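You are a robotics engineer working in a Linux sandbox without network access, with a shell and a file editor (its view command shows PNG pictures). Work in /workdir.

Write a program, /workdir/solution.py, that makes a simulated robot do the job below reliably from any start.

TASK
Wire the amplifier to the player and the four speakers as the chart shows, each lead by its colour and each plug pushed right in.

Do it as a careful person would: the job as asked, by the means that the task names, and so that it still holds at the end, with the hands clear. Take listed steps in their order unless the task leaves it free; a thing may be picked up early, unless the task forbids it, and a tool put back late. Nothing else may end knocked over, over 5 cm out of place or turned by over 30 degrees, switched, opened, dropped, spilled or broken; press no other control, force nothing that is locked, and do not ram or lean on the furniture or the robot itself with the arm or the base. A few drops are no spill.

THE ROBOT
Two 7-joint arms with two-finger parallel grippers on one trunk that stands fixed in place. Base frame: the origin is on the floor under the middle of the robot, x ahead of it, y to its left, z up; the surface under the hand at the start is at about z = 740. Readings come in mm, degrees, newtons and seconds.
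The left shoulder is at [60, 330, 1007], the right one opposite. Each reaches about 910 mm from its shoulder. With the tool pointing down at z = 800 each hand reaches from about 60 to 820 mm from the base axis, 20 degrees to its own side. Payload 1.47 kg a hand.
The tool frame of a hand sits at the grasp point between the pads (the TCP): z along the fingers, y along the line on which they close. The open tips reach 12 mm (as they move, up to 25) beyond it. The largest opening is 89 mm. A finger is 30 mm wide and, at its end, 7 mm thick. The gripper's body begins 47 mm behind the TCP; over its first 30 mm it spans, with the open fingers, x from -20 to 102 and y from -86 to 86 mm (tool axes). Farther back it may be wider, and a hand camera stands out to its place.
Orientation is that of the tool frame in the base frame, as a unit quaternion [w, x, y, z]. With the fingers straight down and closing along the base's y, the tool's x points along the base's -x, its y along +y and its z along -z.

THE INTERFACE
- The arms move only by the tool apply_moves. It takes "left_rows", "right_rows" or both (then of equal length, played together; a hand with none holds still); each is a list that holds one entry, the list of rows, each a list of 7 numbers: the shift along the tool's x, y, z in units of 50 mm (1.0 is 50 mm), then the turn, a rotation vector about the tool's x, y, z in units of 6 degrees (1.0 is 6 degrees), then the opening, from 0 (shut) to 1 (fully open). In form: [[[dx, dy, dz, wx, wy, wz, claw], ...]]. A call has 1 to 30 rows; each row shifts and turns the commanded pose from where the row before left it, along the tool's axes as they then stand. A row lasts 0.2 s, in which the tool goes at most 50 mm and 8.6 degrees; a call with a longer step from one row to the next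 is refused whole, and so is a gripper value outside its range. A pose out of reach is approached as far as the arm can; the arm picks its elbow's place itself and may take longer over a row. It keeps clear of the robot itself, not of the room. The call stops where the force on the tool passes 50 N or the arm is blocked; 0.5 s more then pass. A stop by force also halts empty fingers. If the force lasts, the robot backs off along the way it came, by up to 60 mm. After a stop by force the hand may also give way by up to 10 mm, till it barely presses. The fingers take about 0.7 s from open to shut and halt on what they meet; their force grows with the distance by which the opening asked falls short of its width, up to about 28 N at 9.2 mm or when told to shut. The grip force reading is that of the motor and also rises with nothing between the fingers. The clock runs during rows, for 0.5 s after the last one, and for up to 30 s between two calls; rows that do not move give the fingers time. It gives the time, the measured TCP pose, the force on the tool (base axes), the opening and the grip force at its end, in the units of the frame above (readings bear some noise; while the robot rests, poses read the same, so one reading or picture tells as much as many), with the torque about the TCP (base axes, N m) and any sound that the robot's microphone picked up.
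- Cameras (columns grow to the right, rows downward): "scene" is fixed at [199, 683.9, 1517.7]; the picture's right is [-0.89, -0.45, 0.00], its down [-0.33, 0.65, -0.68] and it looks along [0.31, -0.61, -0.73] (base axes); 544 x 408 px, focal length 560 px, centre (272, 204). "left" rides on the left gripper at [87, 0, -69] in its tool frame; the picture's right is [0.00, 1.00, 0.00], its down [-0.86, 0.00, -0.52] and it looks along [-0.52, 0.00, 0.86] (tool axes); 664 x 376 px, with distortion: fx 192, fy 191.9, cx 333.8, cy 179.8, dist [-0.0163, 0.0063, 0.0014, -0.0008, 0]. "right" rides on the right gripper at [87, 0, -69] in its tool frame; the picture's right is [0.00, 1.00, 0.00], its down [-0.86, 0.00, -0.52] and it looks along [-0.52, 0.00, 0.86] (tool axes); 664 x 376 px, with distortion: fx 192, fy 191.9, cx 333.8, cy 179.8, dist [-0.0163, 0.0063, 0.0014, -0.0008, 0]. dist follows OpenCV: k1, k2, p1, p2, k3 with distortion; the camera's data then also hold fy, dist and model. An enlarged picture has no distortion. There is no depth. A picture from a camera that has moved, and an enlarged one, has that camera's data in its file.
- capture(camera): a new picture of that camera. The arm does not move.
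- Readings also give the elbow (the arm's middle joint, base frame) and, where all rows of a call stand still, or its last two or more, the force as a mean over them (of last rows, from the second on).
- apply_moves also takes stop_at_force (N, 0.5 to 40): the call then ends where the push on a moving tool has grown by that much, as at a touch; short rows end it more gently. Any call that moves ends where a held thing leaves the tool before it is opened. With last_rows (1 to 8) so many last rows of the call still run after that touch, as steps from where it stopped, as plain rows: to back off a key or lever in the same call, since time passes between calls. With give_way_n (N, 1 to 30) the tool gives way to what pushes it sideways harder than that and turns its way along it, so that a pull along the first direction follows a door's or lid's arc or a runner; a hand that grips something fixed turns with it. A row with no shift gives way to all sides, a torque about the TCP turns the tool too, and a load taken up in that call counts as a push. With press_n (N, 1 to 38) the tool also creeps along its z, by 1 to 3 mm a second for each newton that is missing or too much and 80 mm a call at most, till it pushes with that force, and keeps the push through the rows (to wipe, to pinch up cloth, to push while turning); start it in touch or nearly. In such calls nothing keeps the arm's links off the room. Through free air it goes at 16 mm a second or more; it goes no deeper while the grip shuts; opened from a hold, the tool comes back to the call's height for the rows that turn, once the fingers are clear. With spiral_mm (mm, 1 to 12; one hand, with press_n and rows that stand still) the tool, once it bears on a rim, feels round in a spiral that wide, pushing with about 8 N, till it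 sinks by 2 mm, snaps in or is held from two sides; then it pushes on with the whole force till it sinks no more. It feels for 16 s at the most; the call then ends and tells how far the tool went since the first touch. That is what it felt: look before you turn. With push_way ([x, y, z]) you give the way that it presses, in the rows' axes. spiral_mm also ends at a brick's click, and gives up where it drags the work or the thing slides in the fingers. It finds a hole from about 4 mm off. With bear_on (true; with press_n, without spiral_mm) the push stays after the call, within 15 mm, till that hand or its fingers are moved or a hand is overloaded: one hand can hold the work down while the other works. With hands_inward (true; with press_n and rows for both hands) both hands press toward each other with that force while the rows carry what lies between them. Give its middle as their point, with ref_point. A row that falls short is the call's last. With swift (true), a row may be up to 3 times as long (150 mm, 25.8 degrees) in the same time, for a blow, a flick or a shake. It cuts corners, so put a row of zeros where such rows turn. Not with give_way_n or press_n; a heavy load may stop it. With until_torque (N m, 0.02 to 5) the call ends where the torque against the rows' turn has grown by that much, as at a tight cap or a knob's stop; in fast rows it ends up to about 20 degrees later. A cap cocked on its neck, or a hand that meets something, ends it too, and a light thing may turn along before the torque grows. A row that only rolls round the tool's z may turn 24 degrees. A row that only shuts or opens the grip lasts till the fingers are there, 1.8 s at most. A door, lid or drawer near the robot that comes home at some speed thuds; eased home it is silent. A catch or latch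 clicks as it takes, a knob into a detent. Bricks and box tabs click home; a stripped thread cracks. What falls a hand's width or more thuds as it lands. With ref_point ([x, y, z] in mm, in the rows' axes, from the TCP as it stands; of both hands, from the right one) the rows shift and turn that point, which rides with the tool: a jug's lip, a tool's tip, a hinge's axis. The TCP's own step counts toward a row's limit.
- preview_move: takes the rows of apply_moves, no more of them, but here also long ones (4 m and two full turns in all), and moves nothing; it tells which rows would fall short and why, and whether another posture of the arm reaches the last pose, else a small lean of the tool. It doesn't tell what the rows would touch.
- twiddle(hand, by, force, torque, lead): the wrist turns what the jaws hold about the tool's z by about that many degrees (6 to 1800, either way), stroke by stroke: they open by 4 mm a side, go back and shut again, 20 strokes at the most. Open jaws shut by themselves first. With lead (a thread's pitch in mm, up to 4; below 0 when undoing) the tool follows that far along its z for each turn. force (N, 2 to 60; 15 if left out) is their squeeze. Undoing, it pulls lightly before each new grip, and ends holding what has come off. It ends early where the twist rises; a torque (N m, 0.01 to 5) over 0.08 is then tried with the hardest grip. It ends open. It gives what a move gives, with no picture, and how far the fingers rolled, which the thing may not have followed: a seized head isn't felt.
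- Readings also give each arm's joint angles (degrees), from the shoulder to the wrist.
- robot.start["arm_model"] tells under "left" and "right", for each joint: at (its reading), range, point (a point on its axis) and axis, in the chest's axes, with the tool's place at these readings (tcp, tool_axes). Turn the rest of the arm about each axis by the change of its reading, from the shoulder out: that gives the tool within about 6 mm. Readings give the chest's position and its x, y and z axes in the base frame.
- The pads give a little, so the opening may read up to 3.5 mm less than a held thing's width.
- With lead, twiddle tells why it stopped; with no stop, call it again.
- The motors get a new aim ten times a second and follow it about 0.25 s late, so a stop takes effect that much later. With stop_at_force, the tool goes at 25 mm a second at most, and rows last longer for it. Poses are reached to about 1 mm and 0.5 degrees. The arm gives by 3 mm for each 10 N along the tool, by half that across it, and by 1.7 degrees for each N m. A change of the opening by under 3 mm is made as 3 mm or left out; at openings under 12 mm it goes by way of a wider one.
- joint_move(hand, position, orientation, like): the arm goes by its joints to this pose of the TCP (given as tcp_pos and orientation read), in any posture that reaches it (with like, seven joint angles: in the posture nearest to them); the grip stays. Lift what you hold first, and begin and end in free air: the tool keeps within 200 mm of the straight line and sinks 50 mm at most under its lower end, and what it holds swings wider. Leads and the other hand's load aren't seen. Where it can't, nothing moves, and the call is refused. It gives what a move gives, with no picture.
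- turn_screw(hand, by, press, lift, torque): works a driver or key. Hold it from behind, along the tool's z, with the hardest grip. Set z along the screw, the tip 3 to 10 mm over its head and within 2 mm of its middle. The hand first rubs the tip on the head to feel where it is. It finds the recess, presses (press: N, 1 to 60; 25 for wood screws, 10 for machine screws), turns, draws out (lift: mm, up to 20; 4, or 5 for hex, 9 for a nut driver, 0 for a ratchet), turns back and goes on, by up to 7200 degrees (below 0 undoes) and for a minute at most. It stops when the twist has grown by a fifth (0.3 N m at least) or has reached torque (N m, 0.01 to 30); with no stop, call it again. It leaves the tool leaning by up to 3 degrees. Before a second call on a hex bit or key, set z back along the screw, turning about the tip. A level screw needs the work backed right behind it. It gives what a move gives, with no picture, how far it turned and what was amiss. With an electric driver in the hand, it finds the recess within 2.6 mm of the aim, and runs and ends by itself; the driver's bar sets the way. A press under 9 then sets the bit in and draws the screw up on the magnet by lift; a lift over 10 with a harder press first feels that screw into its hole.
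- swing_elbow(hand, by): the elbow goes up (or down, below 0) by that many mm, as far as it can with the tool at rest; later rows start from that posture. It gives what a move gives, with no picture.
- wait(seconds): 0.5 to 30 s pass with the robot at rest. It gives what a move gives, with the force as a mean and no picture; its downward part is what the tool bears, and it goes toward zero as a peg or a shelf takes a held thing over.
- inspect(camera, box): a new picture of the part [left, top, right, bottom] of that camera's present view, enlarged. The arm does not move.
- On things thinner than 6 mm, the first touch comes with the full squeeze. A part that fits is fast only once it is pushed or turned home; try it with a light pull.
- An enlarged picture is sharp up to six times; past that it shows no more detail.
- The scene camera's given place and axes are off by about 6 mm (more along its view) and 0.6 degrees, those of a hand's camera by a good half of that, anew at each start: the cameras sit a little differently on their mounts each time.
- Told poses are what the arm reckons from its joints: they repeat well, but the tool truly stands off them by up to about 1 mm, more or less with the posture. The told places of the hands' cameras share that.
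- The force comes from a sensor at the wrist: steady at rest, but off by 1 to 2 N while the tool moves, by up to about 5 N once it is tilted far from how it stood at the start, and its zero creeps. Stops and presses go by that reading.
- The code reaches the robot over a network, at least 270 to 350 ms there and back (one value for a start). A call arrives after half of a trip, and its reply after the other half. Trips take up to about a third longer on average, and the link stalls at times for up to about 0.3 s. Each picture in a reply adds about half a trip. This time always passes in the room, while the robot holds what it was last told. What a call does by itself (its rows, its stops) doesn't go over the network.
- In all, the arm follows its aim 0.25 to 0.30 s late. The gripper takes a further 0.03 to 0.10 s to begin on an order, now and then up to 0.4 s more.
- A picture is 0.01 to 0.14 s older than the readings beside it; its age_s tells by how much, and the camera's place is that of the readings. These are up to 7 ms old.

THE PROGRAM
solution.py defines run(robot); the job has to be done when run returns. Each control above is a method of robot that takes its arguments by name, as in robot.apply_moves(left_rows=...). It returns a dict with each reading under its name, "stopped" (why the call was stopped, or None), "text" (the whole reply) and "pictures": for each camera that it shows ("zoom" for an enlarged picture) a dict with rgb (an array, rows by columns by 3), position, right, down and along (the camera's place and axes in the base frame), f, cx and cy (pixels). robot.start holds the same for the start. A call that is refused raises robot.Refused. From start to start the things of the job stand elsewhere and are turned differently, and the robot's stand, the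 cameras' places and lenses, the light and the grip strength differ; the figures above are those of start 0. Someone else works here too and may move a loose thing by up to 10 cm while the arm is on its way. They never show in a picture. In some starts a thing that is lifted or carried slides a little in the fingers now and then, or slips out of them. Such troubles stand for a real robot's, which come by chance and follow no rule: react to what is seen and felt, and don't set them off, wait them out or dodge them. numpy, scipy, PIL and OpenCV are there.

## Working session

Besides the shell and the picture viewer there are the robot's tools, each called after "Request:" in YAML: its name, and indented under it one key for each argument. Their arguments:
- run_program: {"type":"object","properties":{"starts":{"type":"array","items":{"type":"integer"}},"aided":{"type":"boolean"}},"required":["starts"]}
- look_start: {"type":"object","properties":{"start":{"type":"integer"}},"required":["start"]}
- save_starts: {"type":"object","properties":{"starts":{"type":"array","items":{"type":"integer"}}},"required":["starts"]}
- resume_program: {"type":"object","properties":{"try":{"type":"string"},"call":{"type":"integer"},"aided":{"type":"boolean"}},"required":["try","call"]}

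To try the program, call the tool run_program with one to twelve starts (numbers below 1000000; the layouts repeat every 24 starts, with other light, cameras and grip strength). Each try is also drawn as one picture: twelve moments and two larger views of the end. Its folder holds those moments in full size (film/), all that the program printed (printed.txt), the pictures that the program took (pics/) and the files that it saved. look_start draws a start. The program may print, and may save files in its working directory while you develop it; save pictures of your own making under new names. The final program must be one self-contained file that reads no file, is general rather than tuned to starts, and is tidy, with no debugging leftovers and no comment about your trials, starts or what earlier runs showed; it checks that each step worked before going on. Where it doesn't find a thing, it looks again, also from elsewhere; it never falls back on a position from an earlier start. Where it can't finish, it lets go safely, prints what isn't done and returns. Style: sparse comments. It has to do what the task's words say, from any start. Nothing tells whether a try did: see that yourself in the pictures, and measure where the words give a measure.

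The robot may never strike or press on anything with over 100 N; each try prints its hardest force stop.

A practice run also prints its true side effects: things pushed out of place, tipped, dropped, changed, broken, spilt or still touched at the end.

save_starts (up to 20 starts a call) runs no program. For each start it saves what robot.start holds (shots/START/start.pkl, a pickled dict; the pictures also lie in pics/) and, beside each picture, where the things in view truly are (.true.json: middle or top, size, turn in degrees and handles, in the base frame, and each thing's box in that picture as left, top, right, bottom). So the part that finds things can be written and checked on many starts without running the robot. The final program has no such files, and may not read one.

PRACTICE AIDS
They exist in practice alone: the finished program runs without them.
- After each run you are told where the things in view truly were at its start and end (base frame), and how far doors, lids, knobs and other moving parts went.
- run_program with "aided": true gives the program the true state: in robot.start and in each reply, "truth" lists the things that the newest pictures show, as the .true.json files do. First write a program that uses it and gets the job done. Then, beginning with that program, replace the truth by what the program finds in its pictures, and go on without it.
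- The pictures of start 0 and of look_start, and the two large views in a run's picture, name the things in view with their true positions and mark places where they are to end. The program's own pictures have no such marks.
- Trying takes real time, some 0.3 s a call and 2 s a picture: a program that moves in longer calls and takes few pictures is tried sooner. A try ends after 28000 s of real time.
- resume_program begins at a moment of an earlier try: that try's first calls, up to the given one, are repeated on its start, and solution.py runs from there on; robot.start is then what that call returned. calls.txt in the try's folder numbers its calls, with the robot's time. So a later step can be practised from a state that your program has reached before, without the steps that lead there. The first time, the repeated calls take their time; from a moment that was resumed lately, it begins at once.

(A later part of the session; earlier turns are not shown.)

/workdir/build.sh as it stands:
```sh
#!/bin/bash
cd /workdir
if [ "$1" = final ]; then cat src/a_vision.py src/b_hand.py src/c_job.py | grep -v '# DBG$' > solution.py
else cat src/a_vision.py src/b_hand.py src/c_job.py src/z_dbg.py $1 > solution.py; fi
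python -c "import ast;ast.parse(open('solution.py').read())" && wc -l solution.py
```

```bash
cd /workdir && cat src/c_job.py
```

```text
# --------------------------------------------------------------------- job

STAND_OFF = 14.0
HOVER_Z = TABLE + 138


@dataclass
class Grip:
    """A way to take a plug: the TCP sits back mm behind the barrel's middle."""
    hand: Hand
    yaw: float
    roll: float
    back: float
    opening: float
    flipped: bool  # the hand faces the other way than the plug
    direct: bool  # the plug can go straight to its socket
    crowded: bool  # a cable lies between the open fingers
    covered: bool


class Job:
    def __init__(self, robot):
        self.robot = robot
        self.hands = [Hand(robot, side) for side in ("left", "right")]
        self.hand = self.hands[0]
        self.devices = {}
        self.backed_at = {}  # the x of each pushed device's face when the rail stopped it
        self.seated = set()
        self.last_seen = {}
        self.failed_grips, self.phantoms, self.moves = [], [], 0

    @property
    def line(self):
        return max(self.backed_at.values(), default=None)

    def use(self, hand):
        for other in self.hands:
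            if other is not hand:
                other.park()
        self.hand = hand
        return hand

    def easiest(self, poses):
        """(strain, hand, whole turn to add to the yaws) for going through these poses."""
        found = [(max(hand.strain(pos, yaw + turn) for pos, yaw in poses), hand, turn)
                 for hand in self.hands for turn in (0, 360, -360)]
        return min(found, key=lambda o: o[0] + 0.12 * (o[1] is not self.hand)
                   + abs(poses[0][1] + o[2] - o[1].yaw) / 5000)

    def vantage(self, pos, pitch):
        pos = np.array(pos, float)
        hand = min(self.hands, key=lambda h: max(np.linalg.norm((pos - h.shoulder)[:2]), 580) - 10 * (h is self.hand))
        self.use(hand).travel(pos, hand.forward_yaw(pos), pitch, FULL_OPENING)
        return hand

    # ---- devices

    def survey(self):
        """Find all six devices, from further places where some do not show."""
        found = {}
        for x, y, z in ((410, 340, 290), (410, 90, 290), (410, -160, 290), (470, 450, 330), (470, 200, 330),
                        (470, -50, 330), (470, -280, 330), (330, 400, 260), (330, 100, 260), (330, -220, 260)):
            hand = self.vantage((x, y, TABLE + z), 22)
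            view = hand.look(box((x - 50, x + 290), (y - 170, y + 170), [TABLE + 100]))
            seen = find_devices(view, np.arange(x - 110.0, x + 330), np.arange(y - 290.0, y + 290))
            for name, (device, quality) in seen.items():
                merit = quality - abs(device.y - y) / 1500
                if merit > found.get(name, (0, 0))[1]:
                    found[name] = device, merit
            note("survey", {n: (d.x, d.y, d.yaw, q) for n, (d, q) in seen.items()})  # DBG
            if len(found) == len(WIDTH):
                break
        self.devices.update({name: device for name, (device, _) in found.items()})
        if len(found) < len(WIDTH):
            raise Setback("not found: " + ", ".join(name for name in WIDTH if name not in found))

    def locate(self, name):
        """A fresh, close look at one device."""
        old = self.devices[name]
        hand = self.vantage((old.x - 45, old.y, TABLE + 230), 15)
        view = hand.look(old.point([-45, -45, 100, 100], [-90, 90, -90, 90], TABLE + HEIGHT[name]))
        device, quality = fit_device(view, old)
        if quality < 0.86 or np.hypot(device.x - old.x, device.y - old.y) > 12:
            xs, ys = np.arange(old.x - 110, old.x + 150), np.arange(old.y - 170, old.y + 170)
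            device, quality = find_devices(view, xs, ys).get(name, (None, 0))
        note("locate", name, device and (device.x, device.y, device.yaw), quality)  # DBG
        if device is None:
            self.survey()
        else:
            self.devices[name] = device
        return self.devices[name]

    def room(self, points, name=None, z=TABLE):
        """Level distance of points from the other devices that are taller than z."""
        return min((d.distance(points).min() for d in self.devices.values()
                    if d.name != name and TABLE + HEIGHT[d.name] > z), default=np.inf)

    def leeway(self, device, ys):
        """The gap to its neighbours that a device would have at the rail at each y."""
        return np.min([np.full(np.shape(ys), 99.0)]
                      + [np.abs(ys - d.point(DEPTH / 2)[1]) - (WIDTH[d.name] + WIDTH[device.name]) / 2
                         for d in self.devices.values() if d.name != device.name and d.x > device.x - 40], 0)

    def is_backed(self, device):
        x = self.backed_at.get(device.name, self.line)
        return x is not None and device.x > x - 4.5 and abs(device.yaw) < 2.5

    def in_lane(self, device):
        return self.is_backed(device) or abs(device.yaw) < 19 and self.leeway(device, device.point(DEPTH / 2)[1]) > 2

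    def slide_into_lane(self, name):
        """Take a device by its top and slide it in front of the nearest gap in the row."""
        start = self.devices[name]
        ys = start.y + np.arange(-250, 251)
        lane = ys[np.argmin(np.abs(ys - start.y) + 20 * np.maximum(0, 20 - self.leeway(start, ys)))]
        rim = np.linspace(0, 1, 9)[:, None, None]

        def sweep(a, b):
            for t in np.linspace(0.15, 1, 10):
                corners = Device(name, *((1 - t) * np.array(a) + t * np.array(b))).corners()
                yield rim * corners + (1 - rim) * np.roll(corners, 1, 0)

        for x in start.x - np.arange(0, 140, 10):
            path = [(start.x, start.y, start.yaw), (x, start.y, start.yaw), (x, lane, 0.0)]
            least = min(3.0, self.room(start.corners(), name) - 1)
            if all(self.room(p, name) > least for a, b in zip(path, path[1:]) for p in sweep(a, b)):
                break
        holds = [(0, 40.0), (0, 20.0), (90, 40.0), (-90, 40.0)][0 if name in SPEAKERS else 2:]
        z = TABLE + HEIGHT[name] - 5
        plans = []
        for rank, (across, back) in enumerate(holds):
            poses = [(Device(name, *p).point(back, 0, z), p[2] + across) for p in path]
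            fingers = [pos + box((-17, 0, 17), (-58, -40, 40, 58), [0]) @ tool_frame(yaw).T for pos, yaw in poses]
            tight = max(0, 2 - self.room(np.array(fingers), name, z - 20))
            strain, hand, turn = self.easiest(poses)
            plans.append((tight + 3 * max(strain - 0.7, 0) + 0.1 * rank, hand, [(p, a + turn) for p, a in poses]))
        _, hand, poses = min(plans, key=lambda plan: plan[0])
        note("slide", name, path, poses, [p[0] for p in plans])  # DBG
        self.use(hand).travel([*poses[0][0][:2], HOVER_Z], poses[0][1], 0, FULL_OPENING)
        hand.feel(poses[0][0])
        hand.stay(opening=60)
        if hand.width < 66:
            raise Setback(f"{name} was not between the fingers")
        for pos, yaw in poses[1:]:
            hand.feel(pos, yaw, force=16)
        hand.stay(opening=min(hand.width + 12, FULL_OPENING))
        hand.rise()
        self.devices[name] = Device(name, *path[-1])

    def push_to_rail(self, name):
        """Push a device back with two fingertips till the rail stops it."""
        device, lean = self.devices[name], 6
        opening = min(WIDTH[name] - 26, FULL_OPENING)
        tips = tool_frame(0, lean) @ (-15, 0, finger_reach(opening))
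        y = device.point(DEPTH / 2)[1]
        first = device.x - abs(np.tan(np.radians(device.yaw))) * (opening / 2 + 10 + abs(y - device.y)) - 8
        last = max(device.x + 70 if self.line is None else self.line + 14, first + 25)
        start, end = (np.array([x, y, TABLE + 56]) - tips for x in (first, last))
        _, hand, yaw = self.easiest([(start, 0), (end, 0)])
        self.use(hand).travel([*start[:2], HOVER_Z], yaw, lean, opening)
        hand.feel(start, force=8)
        if self.line is not None and last - first > 60:
            hand.feel(end - (40, 0, 0), force=10)
        touched = not hand.move(end, step=2.5, stop_at_force=10) and hand.reply["stopped"]
        x = (hand.pos + tips)[0]
        note("pushed", name, x, bool(touched))  # DBG
        hand.move(hand.aim - (10, 0, 0))
        hand.rise()
        self.devices[name] = Device(name, x, y, 0.0)
        if touched:
            self.backed_at[name] = x
        else:
            raise Setback(f"{name} has not reached the rail")

    def line_up(self):
        """Stand the devices square against the rail, which takes the push of the plugs."""
        for name in sorted(WIDTH, key=lambda n: self.devices[n].x):
            if not self.in_lane(self.devices[name]) and not self.in_lane(self.locate(name)):
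                self.slide_into_lane(name)
                self.locate(name)
        for name in sorted(WIDTH, key=lambda n: (n != "AMPLIFIER", -self.devices[n].y)):
            if not self.is_backed(self.devices[name]):
                self.push_to_rail(name)

    def check_row(self):
        """See whether a device has moved, and put it back."""
        row = sorted(self.devices.values(), key=lambda d: d.y)
        hand = self.vantage((np.median([d.x for d in row]) - 90, (row[0].y + row[-1].y) / 2, TABLE + 320), 22)
        moved = []
        for half in (row[:3], row[3:]):
            view = hand.look(np.vstack([d.corners(TABLE + HEIGHT[d.name]) for d in half]))
            for old in half:
                new, quality = fit_device(view, old)
                _log("    row " + _f((old.name, new.x - old.x, new.y - old.y, new.yaw - old.yaw, quality)))  # DBG
                if quality < 0.65 or np.hypot(new.x - old.x, new.y - old.y) > 10 or abs(new.yaw - old.yaw) > 6:
                    moved.append(old.name)
        for name in moved:
            self.locate(name)
        self.line_up()

    # ---- finding plugs

    def socket(self, end):
        return self.devices[end[0]].point(0, end[1], SOCKET_Z)

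    def open_ends(self, colour):
        return [end for end in CHART[colour] if (colour, end) not in self.seated]

    def mask(self, view):
        """Hide the devices, whose panels mirror the leads."""
        for device in self.devices.values():
            view.hide(np.vstack([device.corners(), device.corners(TABLE + HEIGHT[device.name])]))
        return view

    def loose_plugs(self, view, colour, xs, ys):
        """The likely loose plugs of a colour in a view, best first."""
        plugs = find_plugs(view, colour, xs, ys)
        for end in set(CHART[colour]) - set(self.open_ends(colour)):
            seen = view.along_ray(self.socket(end) - (BARREL, 0, 0), TABLE + RADIUS)
            plugs = [p for p in plugs if np.linalg.norm(p.pos - seen) > 22]
        for plug in plugs:
            plug.score -= 0.35 * sum(np.linalg.norm(plug.pos - p) < 15 for p in self.phantoms)
        return sorted((p for p in plugs if p.score > 0.5), key=lambda p: -p.score)

    def search(self, colour, wanted):
        """The loose plugs of a lead and a view of the table round them."""
        x, y = self.line - 150, self.devices["AMPLIFIER"].y - 50
        places = [(x, y), (x - 70, y), (x, y + 230), (x, y - 230), (x - 70, y + 250), (x - 70, y - 250)]
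        if colour in self.last_seen:
            places.insert(0, (min(x, self.last_seen[colour][0] + 50), self.last_seen[colour][1]))
        best = [], None
        for x, y in places:
            x = max(x, 270)
            hand = self.vantage((x + 30, y, TABLE + 220), -10)
            view = self.mask(hand.look(box((x - 150, x + 145), (y - 210, y + 210), [TABLE])))
            plugs = self.loose_plugs(view, colour, np.arange(x - 200, self.line), np.arange(y - 300, y + 300))[:wanted]
            note("search", colour, [(p.pos[:2], p.yaw, p.score) for p in plugs])  # DBG
            if sum(p.score for p in plugs) > sum(p.score for p in best[0]):
                best = plugs, view
            if len(plugs) == wanted and plugs[-1].score > 0.9:
                break
        if not best[0]:
            raise Setback(f"no loose {colour} plug in sight")
        self.last_seen[colour] = np.mean([p.pos for p in best[0]], 0)
        return best

    def pair_up(self, plugs, ends):
        """The plug to take next and its socket, so that the lead ends up without a loop."""
        plugs = sorted(plugs, key=lambda p: -p.pos[0])
        plug = plugs[len(self.failed_grips) // 2 % len(plugs)]
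        if len(plugs) == 2:
            way = heading(plugs[0].yaw) + heading(plugs[1].yaw)
            is_left = np.cross(way, 2 * plug.pos - plugs[0].pos - plugs[1].pos)[2] > 0
        else:
            is_left = plug.yaw < 0
        return plug, (max if is_left else min)(ends, key=lambda end: self.socket(end)[1])

    def measure(self, colour, plug, hand, yaw):
        """The plug's pose from two close views, the second with the camera over it."""
        above = np.array([*plug.pos[:2], HOVER_Z])

        def awkward(pos):
            return max(hand.strain(pos, yaw) - 0.75, 0) * 4 + max(pos[0] - self.line, 210 - pos[0], 0) / 20

        aside = min((above + 20 * heading(yaw) + side * left_of(yaw) for side in (85, -85)),
                    key=lambda pos: awkward(pos) + pos[0] / 500)
        ahead = min((67, 50, 30, 10), key=lambda d: awkward(above + d * heading(yaw)) - d / 100)
        views, sights = [], []
        for pos in (aside, above + ahead * heading(yaw)):
            self.use(hand).travel(pos, yaw, 0, 30)
            view = self.mask(hand.look(plug.pos + box((-56, 56), (-60, 60), [0]) @ tool_frame(yaw).T))
            xs, ys = (np.arange(v - 75, v + 75) for v in plug.pos[:2])
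            near = [p for p in self.loose_plugs(view, colour, xs, ys) if np.linalg.norm(p.pos - plug.pos) < 36]
            if not near:
                self.phantoms.append(plug.pos)
                raise Setback(f"the {colour} plug is not where it was")
            views.append(view)
            sights.append(min(near, key=lambda p: np.linalg.norm(p.pos - plug.pos) - 30 * p.score))
        pos = crossing([(v.origin, p.pos - v.origin) for v, p in zip(views, sights)])
        pos = views[1].along_ray(sights[1].pos, np.clip(pos[2], TABLE, TABLE + 50))
        fitted = fit_plug(views, colour, Plug(pos, sights[1].yaw), (1.5, 1.5, 2.5, 4, 8))
        note("measure", colour, plug.pos, pos, fitted)  # DBG
        if fitted.score < 0.3 or fitted.pos[2] > TABLE + 35 and fitted.pos[0] > self.line - 35:
            self.phantoms.append(plug.pos)
            raise Setback(f"the {colour} plug does not show as a loose one")
        if fitted.pos[2] < TABLE + RADIUS + 2.3 and abs(fitted.pitch) < 11:
            level = Plug(views[1].along_ray(fitted.pos, TABLE + RADIUS), fitted.yaw)
            fitted = fit_plug(views[1:], colour, level, (0.5, 0.5, 0, 1, 0))
        return fitted, views[1]

    # ---- handling plugs

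    def clash(self, pos, frame, opening):
        """How far the hand at this pose would reach into a device or a plug that is in."""
        points = pos + hand_outline(opening) @ frame.T
        gaps = [np.maximum(d.distance(points), points[:, 2] - TABLE - HEIGHT[d.name]) for d in self.devices.values()]
< truncated lines 299-321 >
...own, strip(np.arange(-4, 5))).max(1).mean())
            return cost, between > 0.04
        return rate

    def choose_grip(self, colour, plug, socket, view=None):
        """The best hold on the plug; without a view, as if nothing lay near it."""
        rate = self.crowding(colour, plug, view) if view else lambda *_: (0, False)
        covered = bool(view) and lies_under(view, colour, plug)
        postures = ((23, 0), (18, 0), (18, 9), (18, -9), (18, 14), (18, -14))
        grips = []
        for back, (opening, roll), flipped in product((12, 8, 16, 29, 38, 3, -8, -16, -22), postures, (False, True)):
            yaw = plug.yaw + 180 * flipped
            frame = tool_frame(yaw, 0, roll)
            pos = plug.point(-back) - 22 * frame[:, 2]
            cost, crowded = rate(back, opening)
            cost += self.clash(pos, frame, opening) + 0.08 * (opening < 20) + abs(back - 12) / 60 + abs(roll) / 12
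            cost += 0.5 * sum(abs(g.back - back) < 9 for g in self.failed_grips[1:]) + 2 * (roll != 0 and back > 20)
            may_go_direct = not (flipped or covered) and 8 <= back <= 16
            for direct in (False, True)[:1 + may_go_direct]:
                strain, hand, turn = self.easiest([(pos, yaw)] + [(socket - (PIN_TIP + back - 12, 0, 0), 0)] * direct)
                total = cost + 0.5 * strain + 5 * (strain > 1) + 0.3 * flipped
                total += 0.9 * crowded if direct else 1.2 + 0.3 * self.moves
                grips.append((total, Grip(hand, yaw + turn, roll, back, opening, flipped, direct, crowded, covered)))
        cost, grip = min(grips, key=lambda g: g[0])
        note("grip", cost, grip.hand.side, [v for v in vars(grip).values()][1:5], [k for k, v in list(vars(grip).items())[5:] if v])  # DBG
        return grip

    def take(self, plug, grip):
        """Close the fingers on the plug. Gives its middle in the tool frame."""
        hand = self.use(grip.hand)
        pitch = np.clip(plug.pitch, -15, 15) * (-1 if grip.flipped else 1)
        frame = tool_frame(grip.yaw, pitch, grip.roll)
        down = frame[:, 2]
        tips = plug.point(-grip.back) + (5.0 if grip.back > 30 else 2.4 if grip.crowded else 4.2) * down
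        lowest = tips[2] - np.abs(frame[2, :2]) @ (15, grip.opening / 2 + 7)
        pos = tips - (finger_reach(grip.opening) + max(TABLE + 0.5 - lowest, 0)) * down
        hand.travel([*(pos - 22 * down)[:2], HOVER_Z], grip.yaw, 0, grip.opening)
        hand.feel(pos - 22 * down, grip.yaw, pitch, grip.roll, force=5)
        if not hand.move(pos, step=3, stop_at_force=4):
            hand.move(hand.pos - 0.3 * down)
        if hand.pos[2] > pos[2] + 3.5:
            raise Setback("a finger landed on something")
        hand.stay(opening=0)
        if hand.width > 13:
            hand.stay(opening=grip.opening)
            hand.move(hand.aim - max(pos[2] + 2.0 - hand.pos[2], 0.5) * down)
            hand.stay(opening=0)
        if not (10.5 if -10 < grip.back < 20 else 1.5) < hand.width < 13:
            raise Setback(f"the fingers closed to {hand.width:.1f} mm")
        return (plug.pos - hand.pos) @ hand.frame * (1, 0, 1)

    def lay_down(self, colour, held, grip, views, socket):
        """Put the held plug on a clear piece of table, turned toward the devices.
        One that lies under another lead is drawn out along the table."""
        hand = grip.hand
        here = hand.pos + hand.frame @ held
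        ahead = hand.yaw - 180 * grip.flipped
        clutter = [view.clutter() for view in views]
        foreign = [view.inks(set(CHART) - {colour}) for view in views]
        fingers = box(range(-16, 17, 4), range(-18, 19, 4), [21]) @ hand.frame.T

        def share_of(images, points):
            values = 1.0
            for view, image in zip(views, images):
                values = np.where(view.sees(points), view.sample(image, points), values)
            return values.mean()

        spots = []
        for dx, dy, part in product(range(-90, 91, 15), range(-90, 91, 15), (0,) if grip.covered else (1, 0.5, 0)):
            turn = -part * np.clip(wrap(ahead), -110, 110)
            spot, frame = np.array([here[0] + dx, here[1] + dy, TABLE + RADIUS]), tool_frame(hand.yaw + turn)
            pos = spot - frame @ held
            zone = spot + box(range(-36, 33, 4), range(-24, 25, 4), [-4]) @ tool_frame(ahead + turn + 180).T
            cost = 12 * share_of(clutter, zone) + np.hypot(dx, dy) / 200 + 0.3 * (1 - part)
            cost += np.linalg.norm(spot - socket + (130, 0, 0)) / 300 + max(0, 72 - self.room(spot)) / 8
            cost += 6 * max(0, hand.strain(pos, hand.yaw + turn) - 0.7) + self.clash(pos, frame, 23)
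            cost += 0.6 * min(self.easiest([(spot, wrap(ahead + turn)), (socket - (PIN_TIP, 0, 0), 0)])[0], 2)
            if grip.covered:
                cost += np.hypot(dx, dy) * share_of(foreign, np.linspace(hand.pos, pos, 8)[:, None] + fingers)
            spots.append((cost, pos, hand.yaw + turn))
        cost, pos, yaw = min(spots, key=lambda spot: spot[0])
        note("lay down", cost, pos, yaw)  # DBG
        self.moves += 1
        z = hand.aim[2] + 1.5 if grip.covered else max(hand.aim[2], TABLE + 90)
        hand.feel([*hand.aim[:2], z])
        hand.move([*pos[:2], z], yaw, 0, hand.roll * grip.covered, step=5, stop_at_force=5)
        hand.move([*hand.aim[:2], pos[2] + 0.3], step=4, stop_at_force=3)
        hand.stay(opening=min(hand.width + 10, 22))
        hand.rise()

    def carry(self, hand, held, socket, yaw):
        """Bring the pin to just before its socket."""
        tip = held - (PIN_TIP, 0, 0)
        pos = socket - STAND_OFF * heading(yaw) - tool_frame(yaw) @ tip
        z = pos[2] + 30
        hand.feel([*hand.aim[:2], z])
        if hand.aim[0] > pos[0] - 10:
            hand.feel([pos[0] - 10, hand.aim[1], z])
        hand.feel([pos[0] - 8, pos[1], z], yaw, 0, 0)
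        if abs(hand.reading("joint angles")[6]) > 170:
            # Turning a little too far swings the elbow and leaves the wrist some play.
            hand.move(yaw=yaw + 6 * np.sign(hand.sign * hand.wrist(pos, yaw)))
        hand.feel(pos, yaw)
        if not 10.5 < hand.width < 13:
            raise Setback("the plug slipped out")

    def sight(self, hand, colour, held, socket):
        """The socket's place and how far the held barrel has slid, seen between the fingers."""
        top = hand.pos + hand.frame @ (held - (BARREL, 0, RADIUS))
        view = hand.look([top - 12 * UP, socket + (0, 14, 16), socket + (0, -14, 16)])
        ring, quality = fit_socket(view, socket, hand.yaw, hand.between_fingers(view))
        slip, clear = barrel_end(view, colour, top, -hand.frame[:, 0], np.arange(-14, 14, 0.2))
        note("sight", ring - socket, quality, "slip", slip, clear)  # DBG
        return (ring if quality > 0.15 else None), (slip if clear > 0.25 else None)

    def press(self, hand, force, rows, **options):
        """Push the plug on with that force. True if it was heard to snap in."""
        hand.stay(rows, press_n=force, push_way=[-1, 0, 0], **options)
        return "snap" in hand.reply["text"]

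    def release(self, hand):
        self.press(hand, 1, 6, give_way_n=1)
        hand.stay(opening=24)
        hand.move([hand.aim[0] - 4, hand.aim[1], HOVER_Z])

    def insert(self, hand, colour, held, socket):
        """Line the pin up by sight and push it in. Gives the socket's place and whether it snapped."""
        ring, slip = self.sight(hand, colour, held, socket)
        if ring is None:
            raise Setback("the socket does not show")
        if slip is None or abs(slip) > 2.4 + 0.5 * len(self.failed_grips):
            raise Setback("the plug has shifted in the fingers")
        way, tip = heading(hand.yaw), held - (PIN_TIP + slip, 0, 0)
        hand.go(hand.aim + ring - 4 * way - (hand.pos + hand.frame @ tip), step=5)

        def depth():
            return (hand.pos + hand.frame @ tip - ring) @ way

        snapped = self.press(hand, 10, 10)
        note("depth", depth())  # DBG
        if not snapped and depth() < 4.5:
            on_rim = depth()
            hand.move(hand.aim - 8 * way)
            snapped = self.press(hand, 12, 5, spiral_mm=5)
            note("spiral", depth())  # DBG
            if not snapped and depth() < min(on_rim + 2, 3):
                hand.feel(hand.aim - 20 * way)
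                raise Setback("the pin did not find its socket")
        for force in (20, 26):
            if not snapped:
                snapped = self.press(hand, force, 9, give_way_n=1.5, ref_point=held.tolist())
                note("depth", depth(), hand.pitch)  # DBG
        self.release(hand)
        return ring, snapped

    def push_home(self, hand, ring, gap):
        """Push a plug that is part way in by its shoulder, where the fingers cannot slide."""
        pos = ring - (gap + 2 * BARREL + 18) * heading(hand.yaw) + 21 * UP
        hand.go([*pos[:2], hand.aim[2]], pitch=0, roll=0, opening=22)
        hand.feel(pos)
        hand.stay(opening=0)
        snapped = False
        for force in (18, 28, 37):
            if not snapped and 2 < hand.width < 13:
                snapped = self.press(hand, force, 9, give_way_n=1.5, ref_point=[0, 0, 21])
        self.release(hand)
        return snapped

    def plug_gap(self, hand, colour, socket):
        """The socket's place and how far a plug of that colour stands out of it; None if there is none."""
        view, way = hand.look(socket + box((-45, 10), (-25, 25), [0])), heading(hand.yaw)
        ring, quality = fit_socket(view, socket, hand.yaw)
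        ring = ring if quality > 0.08 else socket
        end, clear = barrel_end(view, colour, ring + RADIUS * UP, way, np.arange(-16, 3, 0.2))
        barrel = ring + np.arange(end - 20, end - 3)[:, None] * way + 3 * UP
        body = min(view.sample(view.ink(colour), barrel + side * left_of(hand.yaw)).mean() for side in (-3, 3))
        note("gap", colour, -end, clear, body, "ring", ring - socket, quality)  # DBG
        return ring, (-end if clear > 0.2 and body > 0.4 else None)

    def secure(self, hand, colour, end, ring, snapped):
        """Look at a socket from above, push its plug home if it stands out, and record whether it is in."""
        self.seated.discard((colour, end))
        for _ in range(4):
            ring, gap = self.plug_gap(hand, colour, ring)
            note("RESULT", colour, end, snapped, gap)  # DBG
            if gap is None:
                return
            if gap < (2.5 if snapped else 1.5):
                self.seated.add((colour, end))
                return
            snapped = self.push_home(hand, ring, gap)
        raise Setback(f"the {colour} plug will not go right in")

    def review(self, colour, end):
        socket = self.socket(end)
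        _, hand, turn = self.easiest([(socket - (45, 0, 0), 0), (socket - (20, 0, 0), 0)])
        self.use(hand).travel([socket[0] - 28, socket[1], HOVER_Z], turn + self.devices[end[0]].yaw, 0, 24)
        self.secure(hand, colour, end, socket, (colour, end) in self.seated)

    def connect(self, colour):
        """One try at getting one more plug of this lead in, or to a better place."""
        ends = self.open_ends(colour)
        plugs, table = self.search(colour, len(ends))
        plug, end = self.pair_up(plugs, ends)
        device = self.locate(end[0])
        if not self.is_backed(device):
            self.line_up()
            return
        socket = self.socket(end)
        grip = self.choose_grip(colour, plug, socket)
        plug, close = self.measure(colour, plug, grip.hand, grip.yaw)
        grip = self.choose_grip(colour, plug, socket, close)
        hand = grip.hand
        try:
            held = self.take(plug, grip)
            note("held", held, hand.width)  # DBG
            shallow = finger_reach(hand.width) - held[2] < 3
            if not grip.direct or shallow and self.moves < 3:
                self.lay_down(colour, held, grip, (table, close), socket)
                return
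            try:
                self.carry(hand, held, socket, 360 * round((grip.yaw - plug.yaw) / 360) + device.yaw)
                ring, snapped = self.insert(hand, colour, held, socket)
            except Setback:
                if hand.width > 3:
                    self.lay_down(colour, held, grip, (table, close), socket)
                raise
            self.secure(hand, colour, end, ring, snapped)
            if (colour, end) not in self.seated:
                raise Setback(f"the {colour} plug did not stay in")
        except Setback:
            self.failed_grips.append(grip)
            raise
        self.failed_grips, self.phantoms, self.moves = [], [], 0

    # ---- the whole job

    def let_go(self):
        """Put down what the hand holds and take it clear."""
        hand = self.hand
        if hand.opening < hand.width - 1 or hand.opening == 0:
            if 2 < hand.width < 14 and hand.aim[2] > TABLE + 35:
                if hand.aim[0] > self.line - 70:
                    hand.move(hand.aim - (45, 0, 0), step=5, stop_at_force=5)
                hand.move([*hand.aim[:2], TABLE + 28], step=5, stop_at_force=3)
            hand.stay(opening=min(hand.width + 11, FULL_OPENING))
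        hand.rise()

    def attempt(self, step, *args):
        try:
            step(*args)
            return True
        except (Setback, self.robot.Refused) as setback:
            print("Setback:", setback)
            self.let_go()
            return False

    def tidy_row(self):
        return any(self.attempt(self.check_row) for _ in range(4))

    def wire(self, colour):
        self.failed_grips, self.phantoms, self.moves = [], [], 0
        for _ in range(12):
            if not self.open_ends(colour):
                return
            self.tidy_row()
            if not self.attempt(self.connect, colour):
                self.tidy_row()
                for end in self.open_ends(colour):
                    self.attempt(self.review, colour, end)

    def run(self):
        ready = all(any(self.attempt(self.use(hand).calibrate) for _ in range(2)) for hand in self.hands[::-1])
        ready = ready and any(self.attempt(self.survey) for _ in range(2))
        ready = ready and (self.attempt(self.line_up) or self.tidy_row() or self.line is not None)
        for _ in range(3 * ready):
            for colour in CHART:
                self.wire(colour)
            self.tidy_row()
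            for colour, end in sorted(self.seated, key=lambda plug: self.socket(plug[1])[1]):
                self.attempt(self.review, colour, end)
            if len(self.seated) == 2 * len(CHART):
                break
        for hand in self.hands:
            hand.park()
        for colour in CHART:
            for name, _ in self.open_ends(colour):
                print(f"Not done: the {colour} lead is not plugged into {name}.")
        note("END", len(self.seated), _time.time() - _T0)  # DBG


def run(robot):
    Job(robot).run()
```

```bash
cd /workdir && sed -n 294,325p src/c_job.py; cat tmp/sm.py; ./build.sh
```

```text
    def clash(self, pos, frame, opening):
        """How far the hand at this pose would reach into a device or a plug that is in."""
        points = pos + hand_outline(opening) @ frame.T
        gaps = [np.maximum(d.distance(points), points[:, 2] - TABLE - HEIGHT[d.name]) for d in self.devices.values()]
        gaps += [np.maximum(Plug(self.socket(end) - (20, 0, 0), 0).distance(points), points[:, 2] - SOCKET_Z) - RADIUS
                 for _, end in self.seated]
        return max(0, 3.5 - np.min(gaps))

    def crowding(self, colour, plug, view):
        """A function that rates what lies in the way of the fingers at a hold, and between them."""
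        xs, ys = (np.arange(v - 80, v + 80) for v in plug.pos[:2])
        neighbours = [p for c in CHART for p in find_plugs(view, c, xs, ys)
                      if p.score > 0.85 and (c != colour or plug.distance(view.along_ray(p.pos, plug.pos[2])) > 8)]
        own, any_lead = view.inks([colour]), view.inks(CHART)
        foreign = view.inks(set(CHART) - {colour, "white"})

        def rate(back, opening):
            def strip(sides):
                return plug.point(np.arange(-16, 17, 2) - back)[:, None] + np.outer(sides, left_of(plug.yaw))

            inner, outer = (strip(np.r_[sides, -sides]) for sides in
                            (np.arange(7.8, opening / 2 + 1), opening / 2 + np.arange(1, 9)))
            between = view.sample(any_lead, inner).mean()
            cost = 2 * between + 3 * view.sample(any_lead, outer).mean() + 6 * view.sample(foreign, strip([-3, 0, 3])).mean()
            cost += sum(max(0, RADIUS + 0.5 - p.distance(outer).min()) for p in neighbours)
            if back > 20:
                cost += 2 * (1 - view.sample(own, strip(np.arange(-4, 5))).max(1).mean())
            return cost, between > 0.04
        return rate

    def choose_grip(self, colour, plug, socket, view=None):
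import sys,re,glob
def summ(d,full):
    L=open(d+'/log.txt').read().split('\n'); out=[]; cur=''; ok=0; view=0; events=[]
    for l in L:
        if l.startswith('    view'): view=int(l.split()[1]); continue
        if l.startswith('    '):
            m=re.search(r'passed its limit at (\d+) N|out of reach|blocked|left the tool|thud',l)
            if m: cur+=' <%s>'%m.group(0)
            continue
        w=l.split()
        if not w: continue
        if w[0]=='!!': cur+=' !!%s(v%d)'%(' '.join(w[2:] if w[1]=='Setback:' else w[1:]),view); continue
        k=w[1]
        if k=='search':
            if ' S' in cur and cur.rstrip().endswith('S'): cur+='S'
            else: out.append(cur); cur='%s %s S'%(w[0],w[2])
        elif k=='measure': cur+=' v%d %s'%(view,w[-1]); 
        elif k=='grip' and ' v' in cur: cur+=' g'+' '.join(x[0] if x in('left','right') else x for x in w[2:])
        elif k=='held': cur+=' h%s/%s'%(w[2].split(',')[-1][:-1],w[3])
        elif k=='sight': cur+=' s'+w[5]
        elif k in('depth','spiral'): cur+=' %s%s'%(k[0] if k=='depth' else 'SPIRAL',w[2])
        elif k=='lay': cur+=' LAY'+w[3]
        elif k=='RESULT':
            s=' R(%s,%s)'%(w[4][0],w[5])
            if ' R(' in cur and re.fullmatch(r' R\(T,-?[01]\.\d+\)',s) and 'R(T' in cur: cur+='.'
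            else: cur+=s
        elif k in('pushed','slide'): cur+=' %s:%s'%(k[:4],w[2][:3])
        elif k=='calibrated': cur+=' cal'+w[-1].split(',')[-1][:-1]
        elif k=='REFUSED': cur+=' '+l
        elif k=='END': cur+=' END '+w[0]+' '+w[2]
    out.append(cur)
    print('==',d[5:])
    for o in out:
        plain=re.search(r' s-?[\d.]+( d[\d.]+)+ R\(T,-?[01]\.\d+\)$',o) and '!!' not in o and 'SPIRAL' not in o and '<' not in o
        quiet=plain or (o.split()[-1].startswith('LAY') and '!!' not in o and '<' not in o)
        if full or not quiet: print(' ',o)
    print('   attempts',len(out)-1,'lay',sum('LAY' in o for o in out))
full='-f' in sys.argv
for a in sys.argv[1:]:
    if a!='-f':
        for d in sorted(glob.glob('runs/'+a),key=lambda d:int(d.split('start')[1])): summ(d,full)
1257 solution.py
```

Request:
run_program:
  starts: [0,1,4,10]

```text
start 0: the program ran to its end; ended at 1406 s after 702 calls; force stops 0; side effects: none; picture: runs/019_start0/film.png
truly, at the start (base frame, mm): white audio lead middle [344.0, 271.0, 743.0]; white jack plug middle [361.0, 181.0, 746.0], turned 170.0 degrees; white jack plug middle [320.0, 167.0, 746.0], turned -2.0 degrees; red audio lead middle [380.0, -115.0, 743.0]; red jack plug middle [420.0, -23.0, 746.0], turned -14.0 degrees; red jack plug middle [385.0, -15.0, 746.0], turned 167.0 degrees; green audio lead middle [307.0, 281.0, 744.0]; green jack plug middle [279.0, 187.0, 746.0], turned 154.0 degrees; green jack plug middle [247.0, 203.0, 746.0], turned 152.0 degrees; blue audio lead middle [388.0, 181.0, 743.0]; blue jack plug middle [387.0, 84.0, 746.0], turned 171.0 degrees; blue jack plug middle [351.0, 89.0, 746.0], turned -9.0 degrees; yellow audio lead middle [261.0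, 5.0, 744.0]; yellow jack plug middle [273.0, 114.0, 746.0], turned -177.0 degrees; yellow jack plug middle [237.0, 114.0, 746.0], turned -1.0 degrees; purple audio lead middle [292.0, -102.0, 742.0]
truly, at the end (base frame, mm): white audio lead middle [397.0, 58.0, 766.0]; white jack plug middle [474.0, 158.0, 785.0], turned 93.0 degrees; white jack plug middle [474.0, -45.0, 785.0], turned -92.0 degrees; red audio lead middle [396.0, 12.0, 764.0]; red jack plug middle [474.0, -89.0, 785.0], turned -84.0 degrees; red jack plug middle [474.0, 116.0, 785.0], turned -89.0 degrees; green audio lead middle [392.0, 337.0, 770.0]; green jack plug middle [474.0, 431.0, 785.0], turned 104.0 degrees; green jack plug middle [474.0, 243.0, 785.0], turned -91.0 degrees; blue audio lead middle [395.0, 276.0, 773.0]; blue jack plug middle [474.0, 324.0, 785.0], turned -90.0 degrees; blue jack plug middle [474.0, 201.0, 785.0], turned -90.0 degrees; yellow audio lead middle [388.0, -53.0, 763.0]; yellow jack plug middle [474.0, -179.0, 785.0], turned 89.0 degrees; yellow jack plug middle [474.0, 74.0, 785.0], turned -89.0 degrees; purple audio lead middle [390.0, -125.0, 764.0]

start 1: the program ran to its end; ended at 1848 s after 889 calls; force stops 0; side effects: none; picture: runs/019_start1/film.png
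truly, at the start (base frame, mm): white audio lead middle [308.0, 300.0, 744.0]; white jack plug middle [351.0, 212.0, 746.0], turned 16.0 degrees; white jack plug middle [325.0, 201.0, 746.0], turned -4.0 degrees; red audio lead middle [423.0, -34.0, 743.0]; red jack plug middle [437.0, 65.0, 746.0], turned 2.0 degrees; red jack plug middle [401.0, 64.0, 746.0], turned -177.0 degrees; green audio lead middle [309.0, 220.0, 743.0]; green jack plug middle [340.0, 128.0, 746.0], turned 6.0 degrees; green jack plug middle [305.0, 121.0, 746.0], turned 11.0 degrees; blue audio lead middle [430.0, 242.0, 743.0]; blue jack plug middle [434.0, 144.0, 746.0], turned 173.0 degrees; blue jack plug middle [399.0, 149.0, 746.0], turned 173.0 degrees; yellow audio lead middle [304.0, -76.0, 745.0]; yellow jack plug middle [359.0, 27.0, 746.0], turned 159.0 degrees; yellow jack plug middle [328.0, 28.0, 746.0], turned 159.0 degrees; purple audio lead middle [266.0, -16.0, 742.0]
truly, at the end (base frame, mm): white audio lead middle [395.0, 62.0, 766.0]; white jack plug middle [474.0, 158.0, 785.0], turned -91.0 degrees; white jack plug middle [474.0, -39.0, 785.0], turned -92.0 degrees; red audio lead middle [394.0, 15.0, 764.0]; red jack plug middle [474.0, 117.0, 785.0], turned 91.0 degrees; red jack plug middle [474.0, -83.0, 785.0], turned -93.0 degrees; green audio lead middle [393.0, 333.0, 769.0]; green jack plug middle [474.0, 243.0, 785.0], turned 82.0 degrees; green jack plug middle [474.0, 428.0, 785.0], turned 91.0 degrees; blue audio lead middle [385.0, 266.0, 764.0]; blue jack plug middle [474.0, 328.0, 785.0], turned -92.0 degrees; blue jack plug middle [474.0, 201.0, 785.0], turned -91.0 degrees; yellow audio lead middle [390.0, -51.0, 764.0]; yellow jack plug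 middle [474.0, -174.0, 785.0], turned 87.0 degrees; yellow jack plug middle [474.0, 74.0, 785.0], turned -89.0 degrees; purple audio lead middle [388.0, -123.0, 765.0]

start 4: the program ran to its end; ended at 1594 s after 775 calls; force stops 0; side effects: none; picture: runs/019_start4/film.png
truly, at the start (base frame, mm): white audio lead middle [458.0, 347.0, 743.0]; white jack plug middle [443.0, 247.0, 746.0], turned 146.0 degrees; white jack plug middle [413.0, 267.0, 746.0], turned 147.0 degrees; red audio lead middle [487.0, -136.0, 743.0]; red jack plug middle [519.0, -41.0, 746.0], turned -9.0 degrees; red jack plug middle [484.0, -36.0, 746.0], turned 172.0 degrees; green audio lead middle [393.0, 297.0, 743.0]; green jack plug middle [382.0, 198.0, 746.0], turned 161.0 degrees; green jack plug middle [348.0, 210.0, 746.0], turned 160.0 degrees; blue audio lead middle [525.0, 179.0, 743.0]; blue jack plug middle [522.0, 80.0, 746.0], turned 169.0 degrees; blue jack plug middle [487.0, 88.0, 746.0], turned 169.0 degrees; yellow audio lead middle [391.0, 7.0, 742.0]; yellow jack plug middle [421.0, 115.0, 746.0], turned -7.0 degrees; yellow jack plug middle [386.0, 119.0, 746.0], turned 174.0 degrees; purple audio lead middle [417.0, -89.0, 743.0]
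truly, at the end (base frame, mm): white audio lead middle [512.0, 51.0, 767.0]; white jack plug middle [574.0, 156.0, 785.0], turned -104.0 degrees; white jack plug middle [574.0, -41.0, 785.0], turned -92.0 degrees; red audio lead middle [494.0, 12.0, 763.0]; red jack plug middle [573.0, -85.0, 785.0], turned -54.0 degrees; red jack plug middle [574.0, 114.0, 785.0], turned -89.0 degrees; green audio lead middle [490.0, 328.0, 769.0]; green jack plug middle [574.0, 417.0, 785.0], turned -107.0 degrees; green jack plug middle [574.0, 240.0, 785.0], turned -91.0 degrees; blue audio lead middle [488.0, 273.0, 767.0]; blue jack plug middle [574.0, 330.0, 785.0], turned -90.0 degrees; blue jack plug middle [574.0, 198.0, 785.0], turned -91.0 degrees; yellow audio lead middle [519.0, -72.0, 776.0]; yellow jack plug middle [574.0, -173.0, 785.0], turned -82.0 degrees; yellow jack plug middle [574.0, 71.0, 785.0], turned -89.0 degrees; purple audio lead middle [515.0, -132.0, 775.0]

start 10: the program ran to its end; ended at 1567 s after 780 calls; force stops 0; side effects: none; picture: runs/019_start10/film.png
truly, at the start (base frame, mm): white audio lead middle [310.0, 296.0, 743.0]; white jack plug middle [348.0, 204.0, 746.0], turned -168.0 degrees; white jack plug middle [313.0, 196.0, 746.0], turned -168.0 degrees; red audio lead middle [388.0, -53.0, 744.0]; red jack plug middle [424.0, 41.0, 746.0], turned 171.0 degrees; red jack plug middle [388.0, 47.0, 746.0], turned 168.0 degrees; green audio lead middle [237.0, 230.0, 743.0]; green jack plug middle [267.0, 135.0, 746.0], turned -173.0 degrees; green jack plug middle [231.0, 131.0, 746.0], turned -173.0 degrees; blue audio lead middle [426.0, 251.0, 743.0]; blue jack plug middle [435.0, 153.0,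 746.0], turned 176.0 degrees; blue jack plug middle [399.0, 156.0, 746.0], turned 177.0 degrees; yellow audio lead middle [360.0, 10.0, 742.0]; yellow jack plug middle [364.0, 123.0, 746.0], turned 7.0 degrees; yellow jack plug middle [328.0, 118.0, 746.0], turned -172.0 degrees; purple audio lead middle [281.0, -90.0, 742.0]
truly, at the end (base frame, mm): white audio lead middle [394.0, 58.0, 774.0]; white jack plug middle [468.0, 161.0, 785.0], turned 93.0 degrees; white jack plug middle [473.0, -46.0, 785.0], turned -91.0 degrees; red audio lead middle [406.0, 10.0, 770.0]; red jack plug middle [469.0, 119.0, 785.0], turned -87.0 degrees; red jack plug middle [474.0, -90.0, 785.0], turned -90.0 degrees; green audio lead middle [386.0, 335.0, 768.0]; green jack plug middle [474.0, 421.0, 785.0], turned 91.0 degrees; green jack plug middle [466.0, 245.0, 785.0], turned -93.0 degrees; blue audio lead middle [382.0, 269.0, 764.0]; blue jack plug middle [474.0, 330.0, 785.0], turned -90.0 degrees; blue jack plug middle [467.0, 203.0, 785.0], turned -90.0 degrees; yellow audio lead middle [401.0, -54.0, 771.0]; yellow jack plug middle [470.0, 77.0, 785.0], turned -88.0 degrees; yellow jack plug middle [474.0, -181.0, 785.0], turned -90.0 degrees; purple audio lead middle [389.0, -125.0, 766.0]
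```

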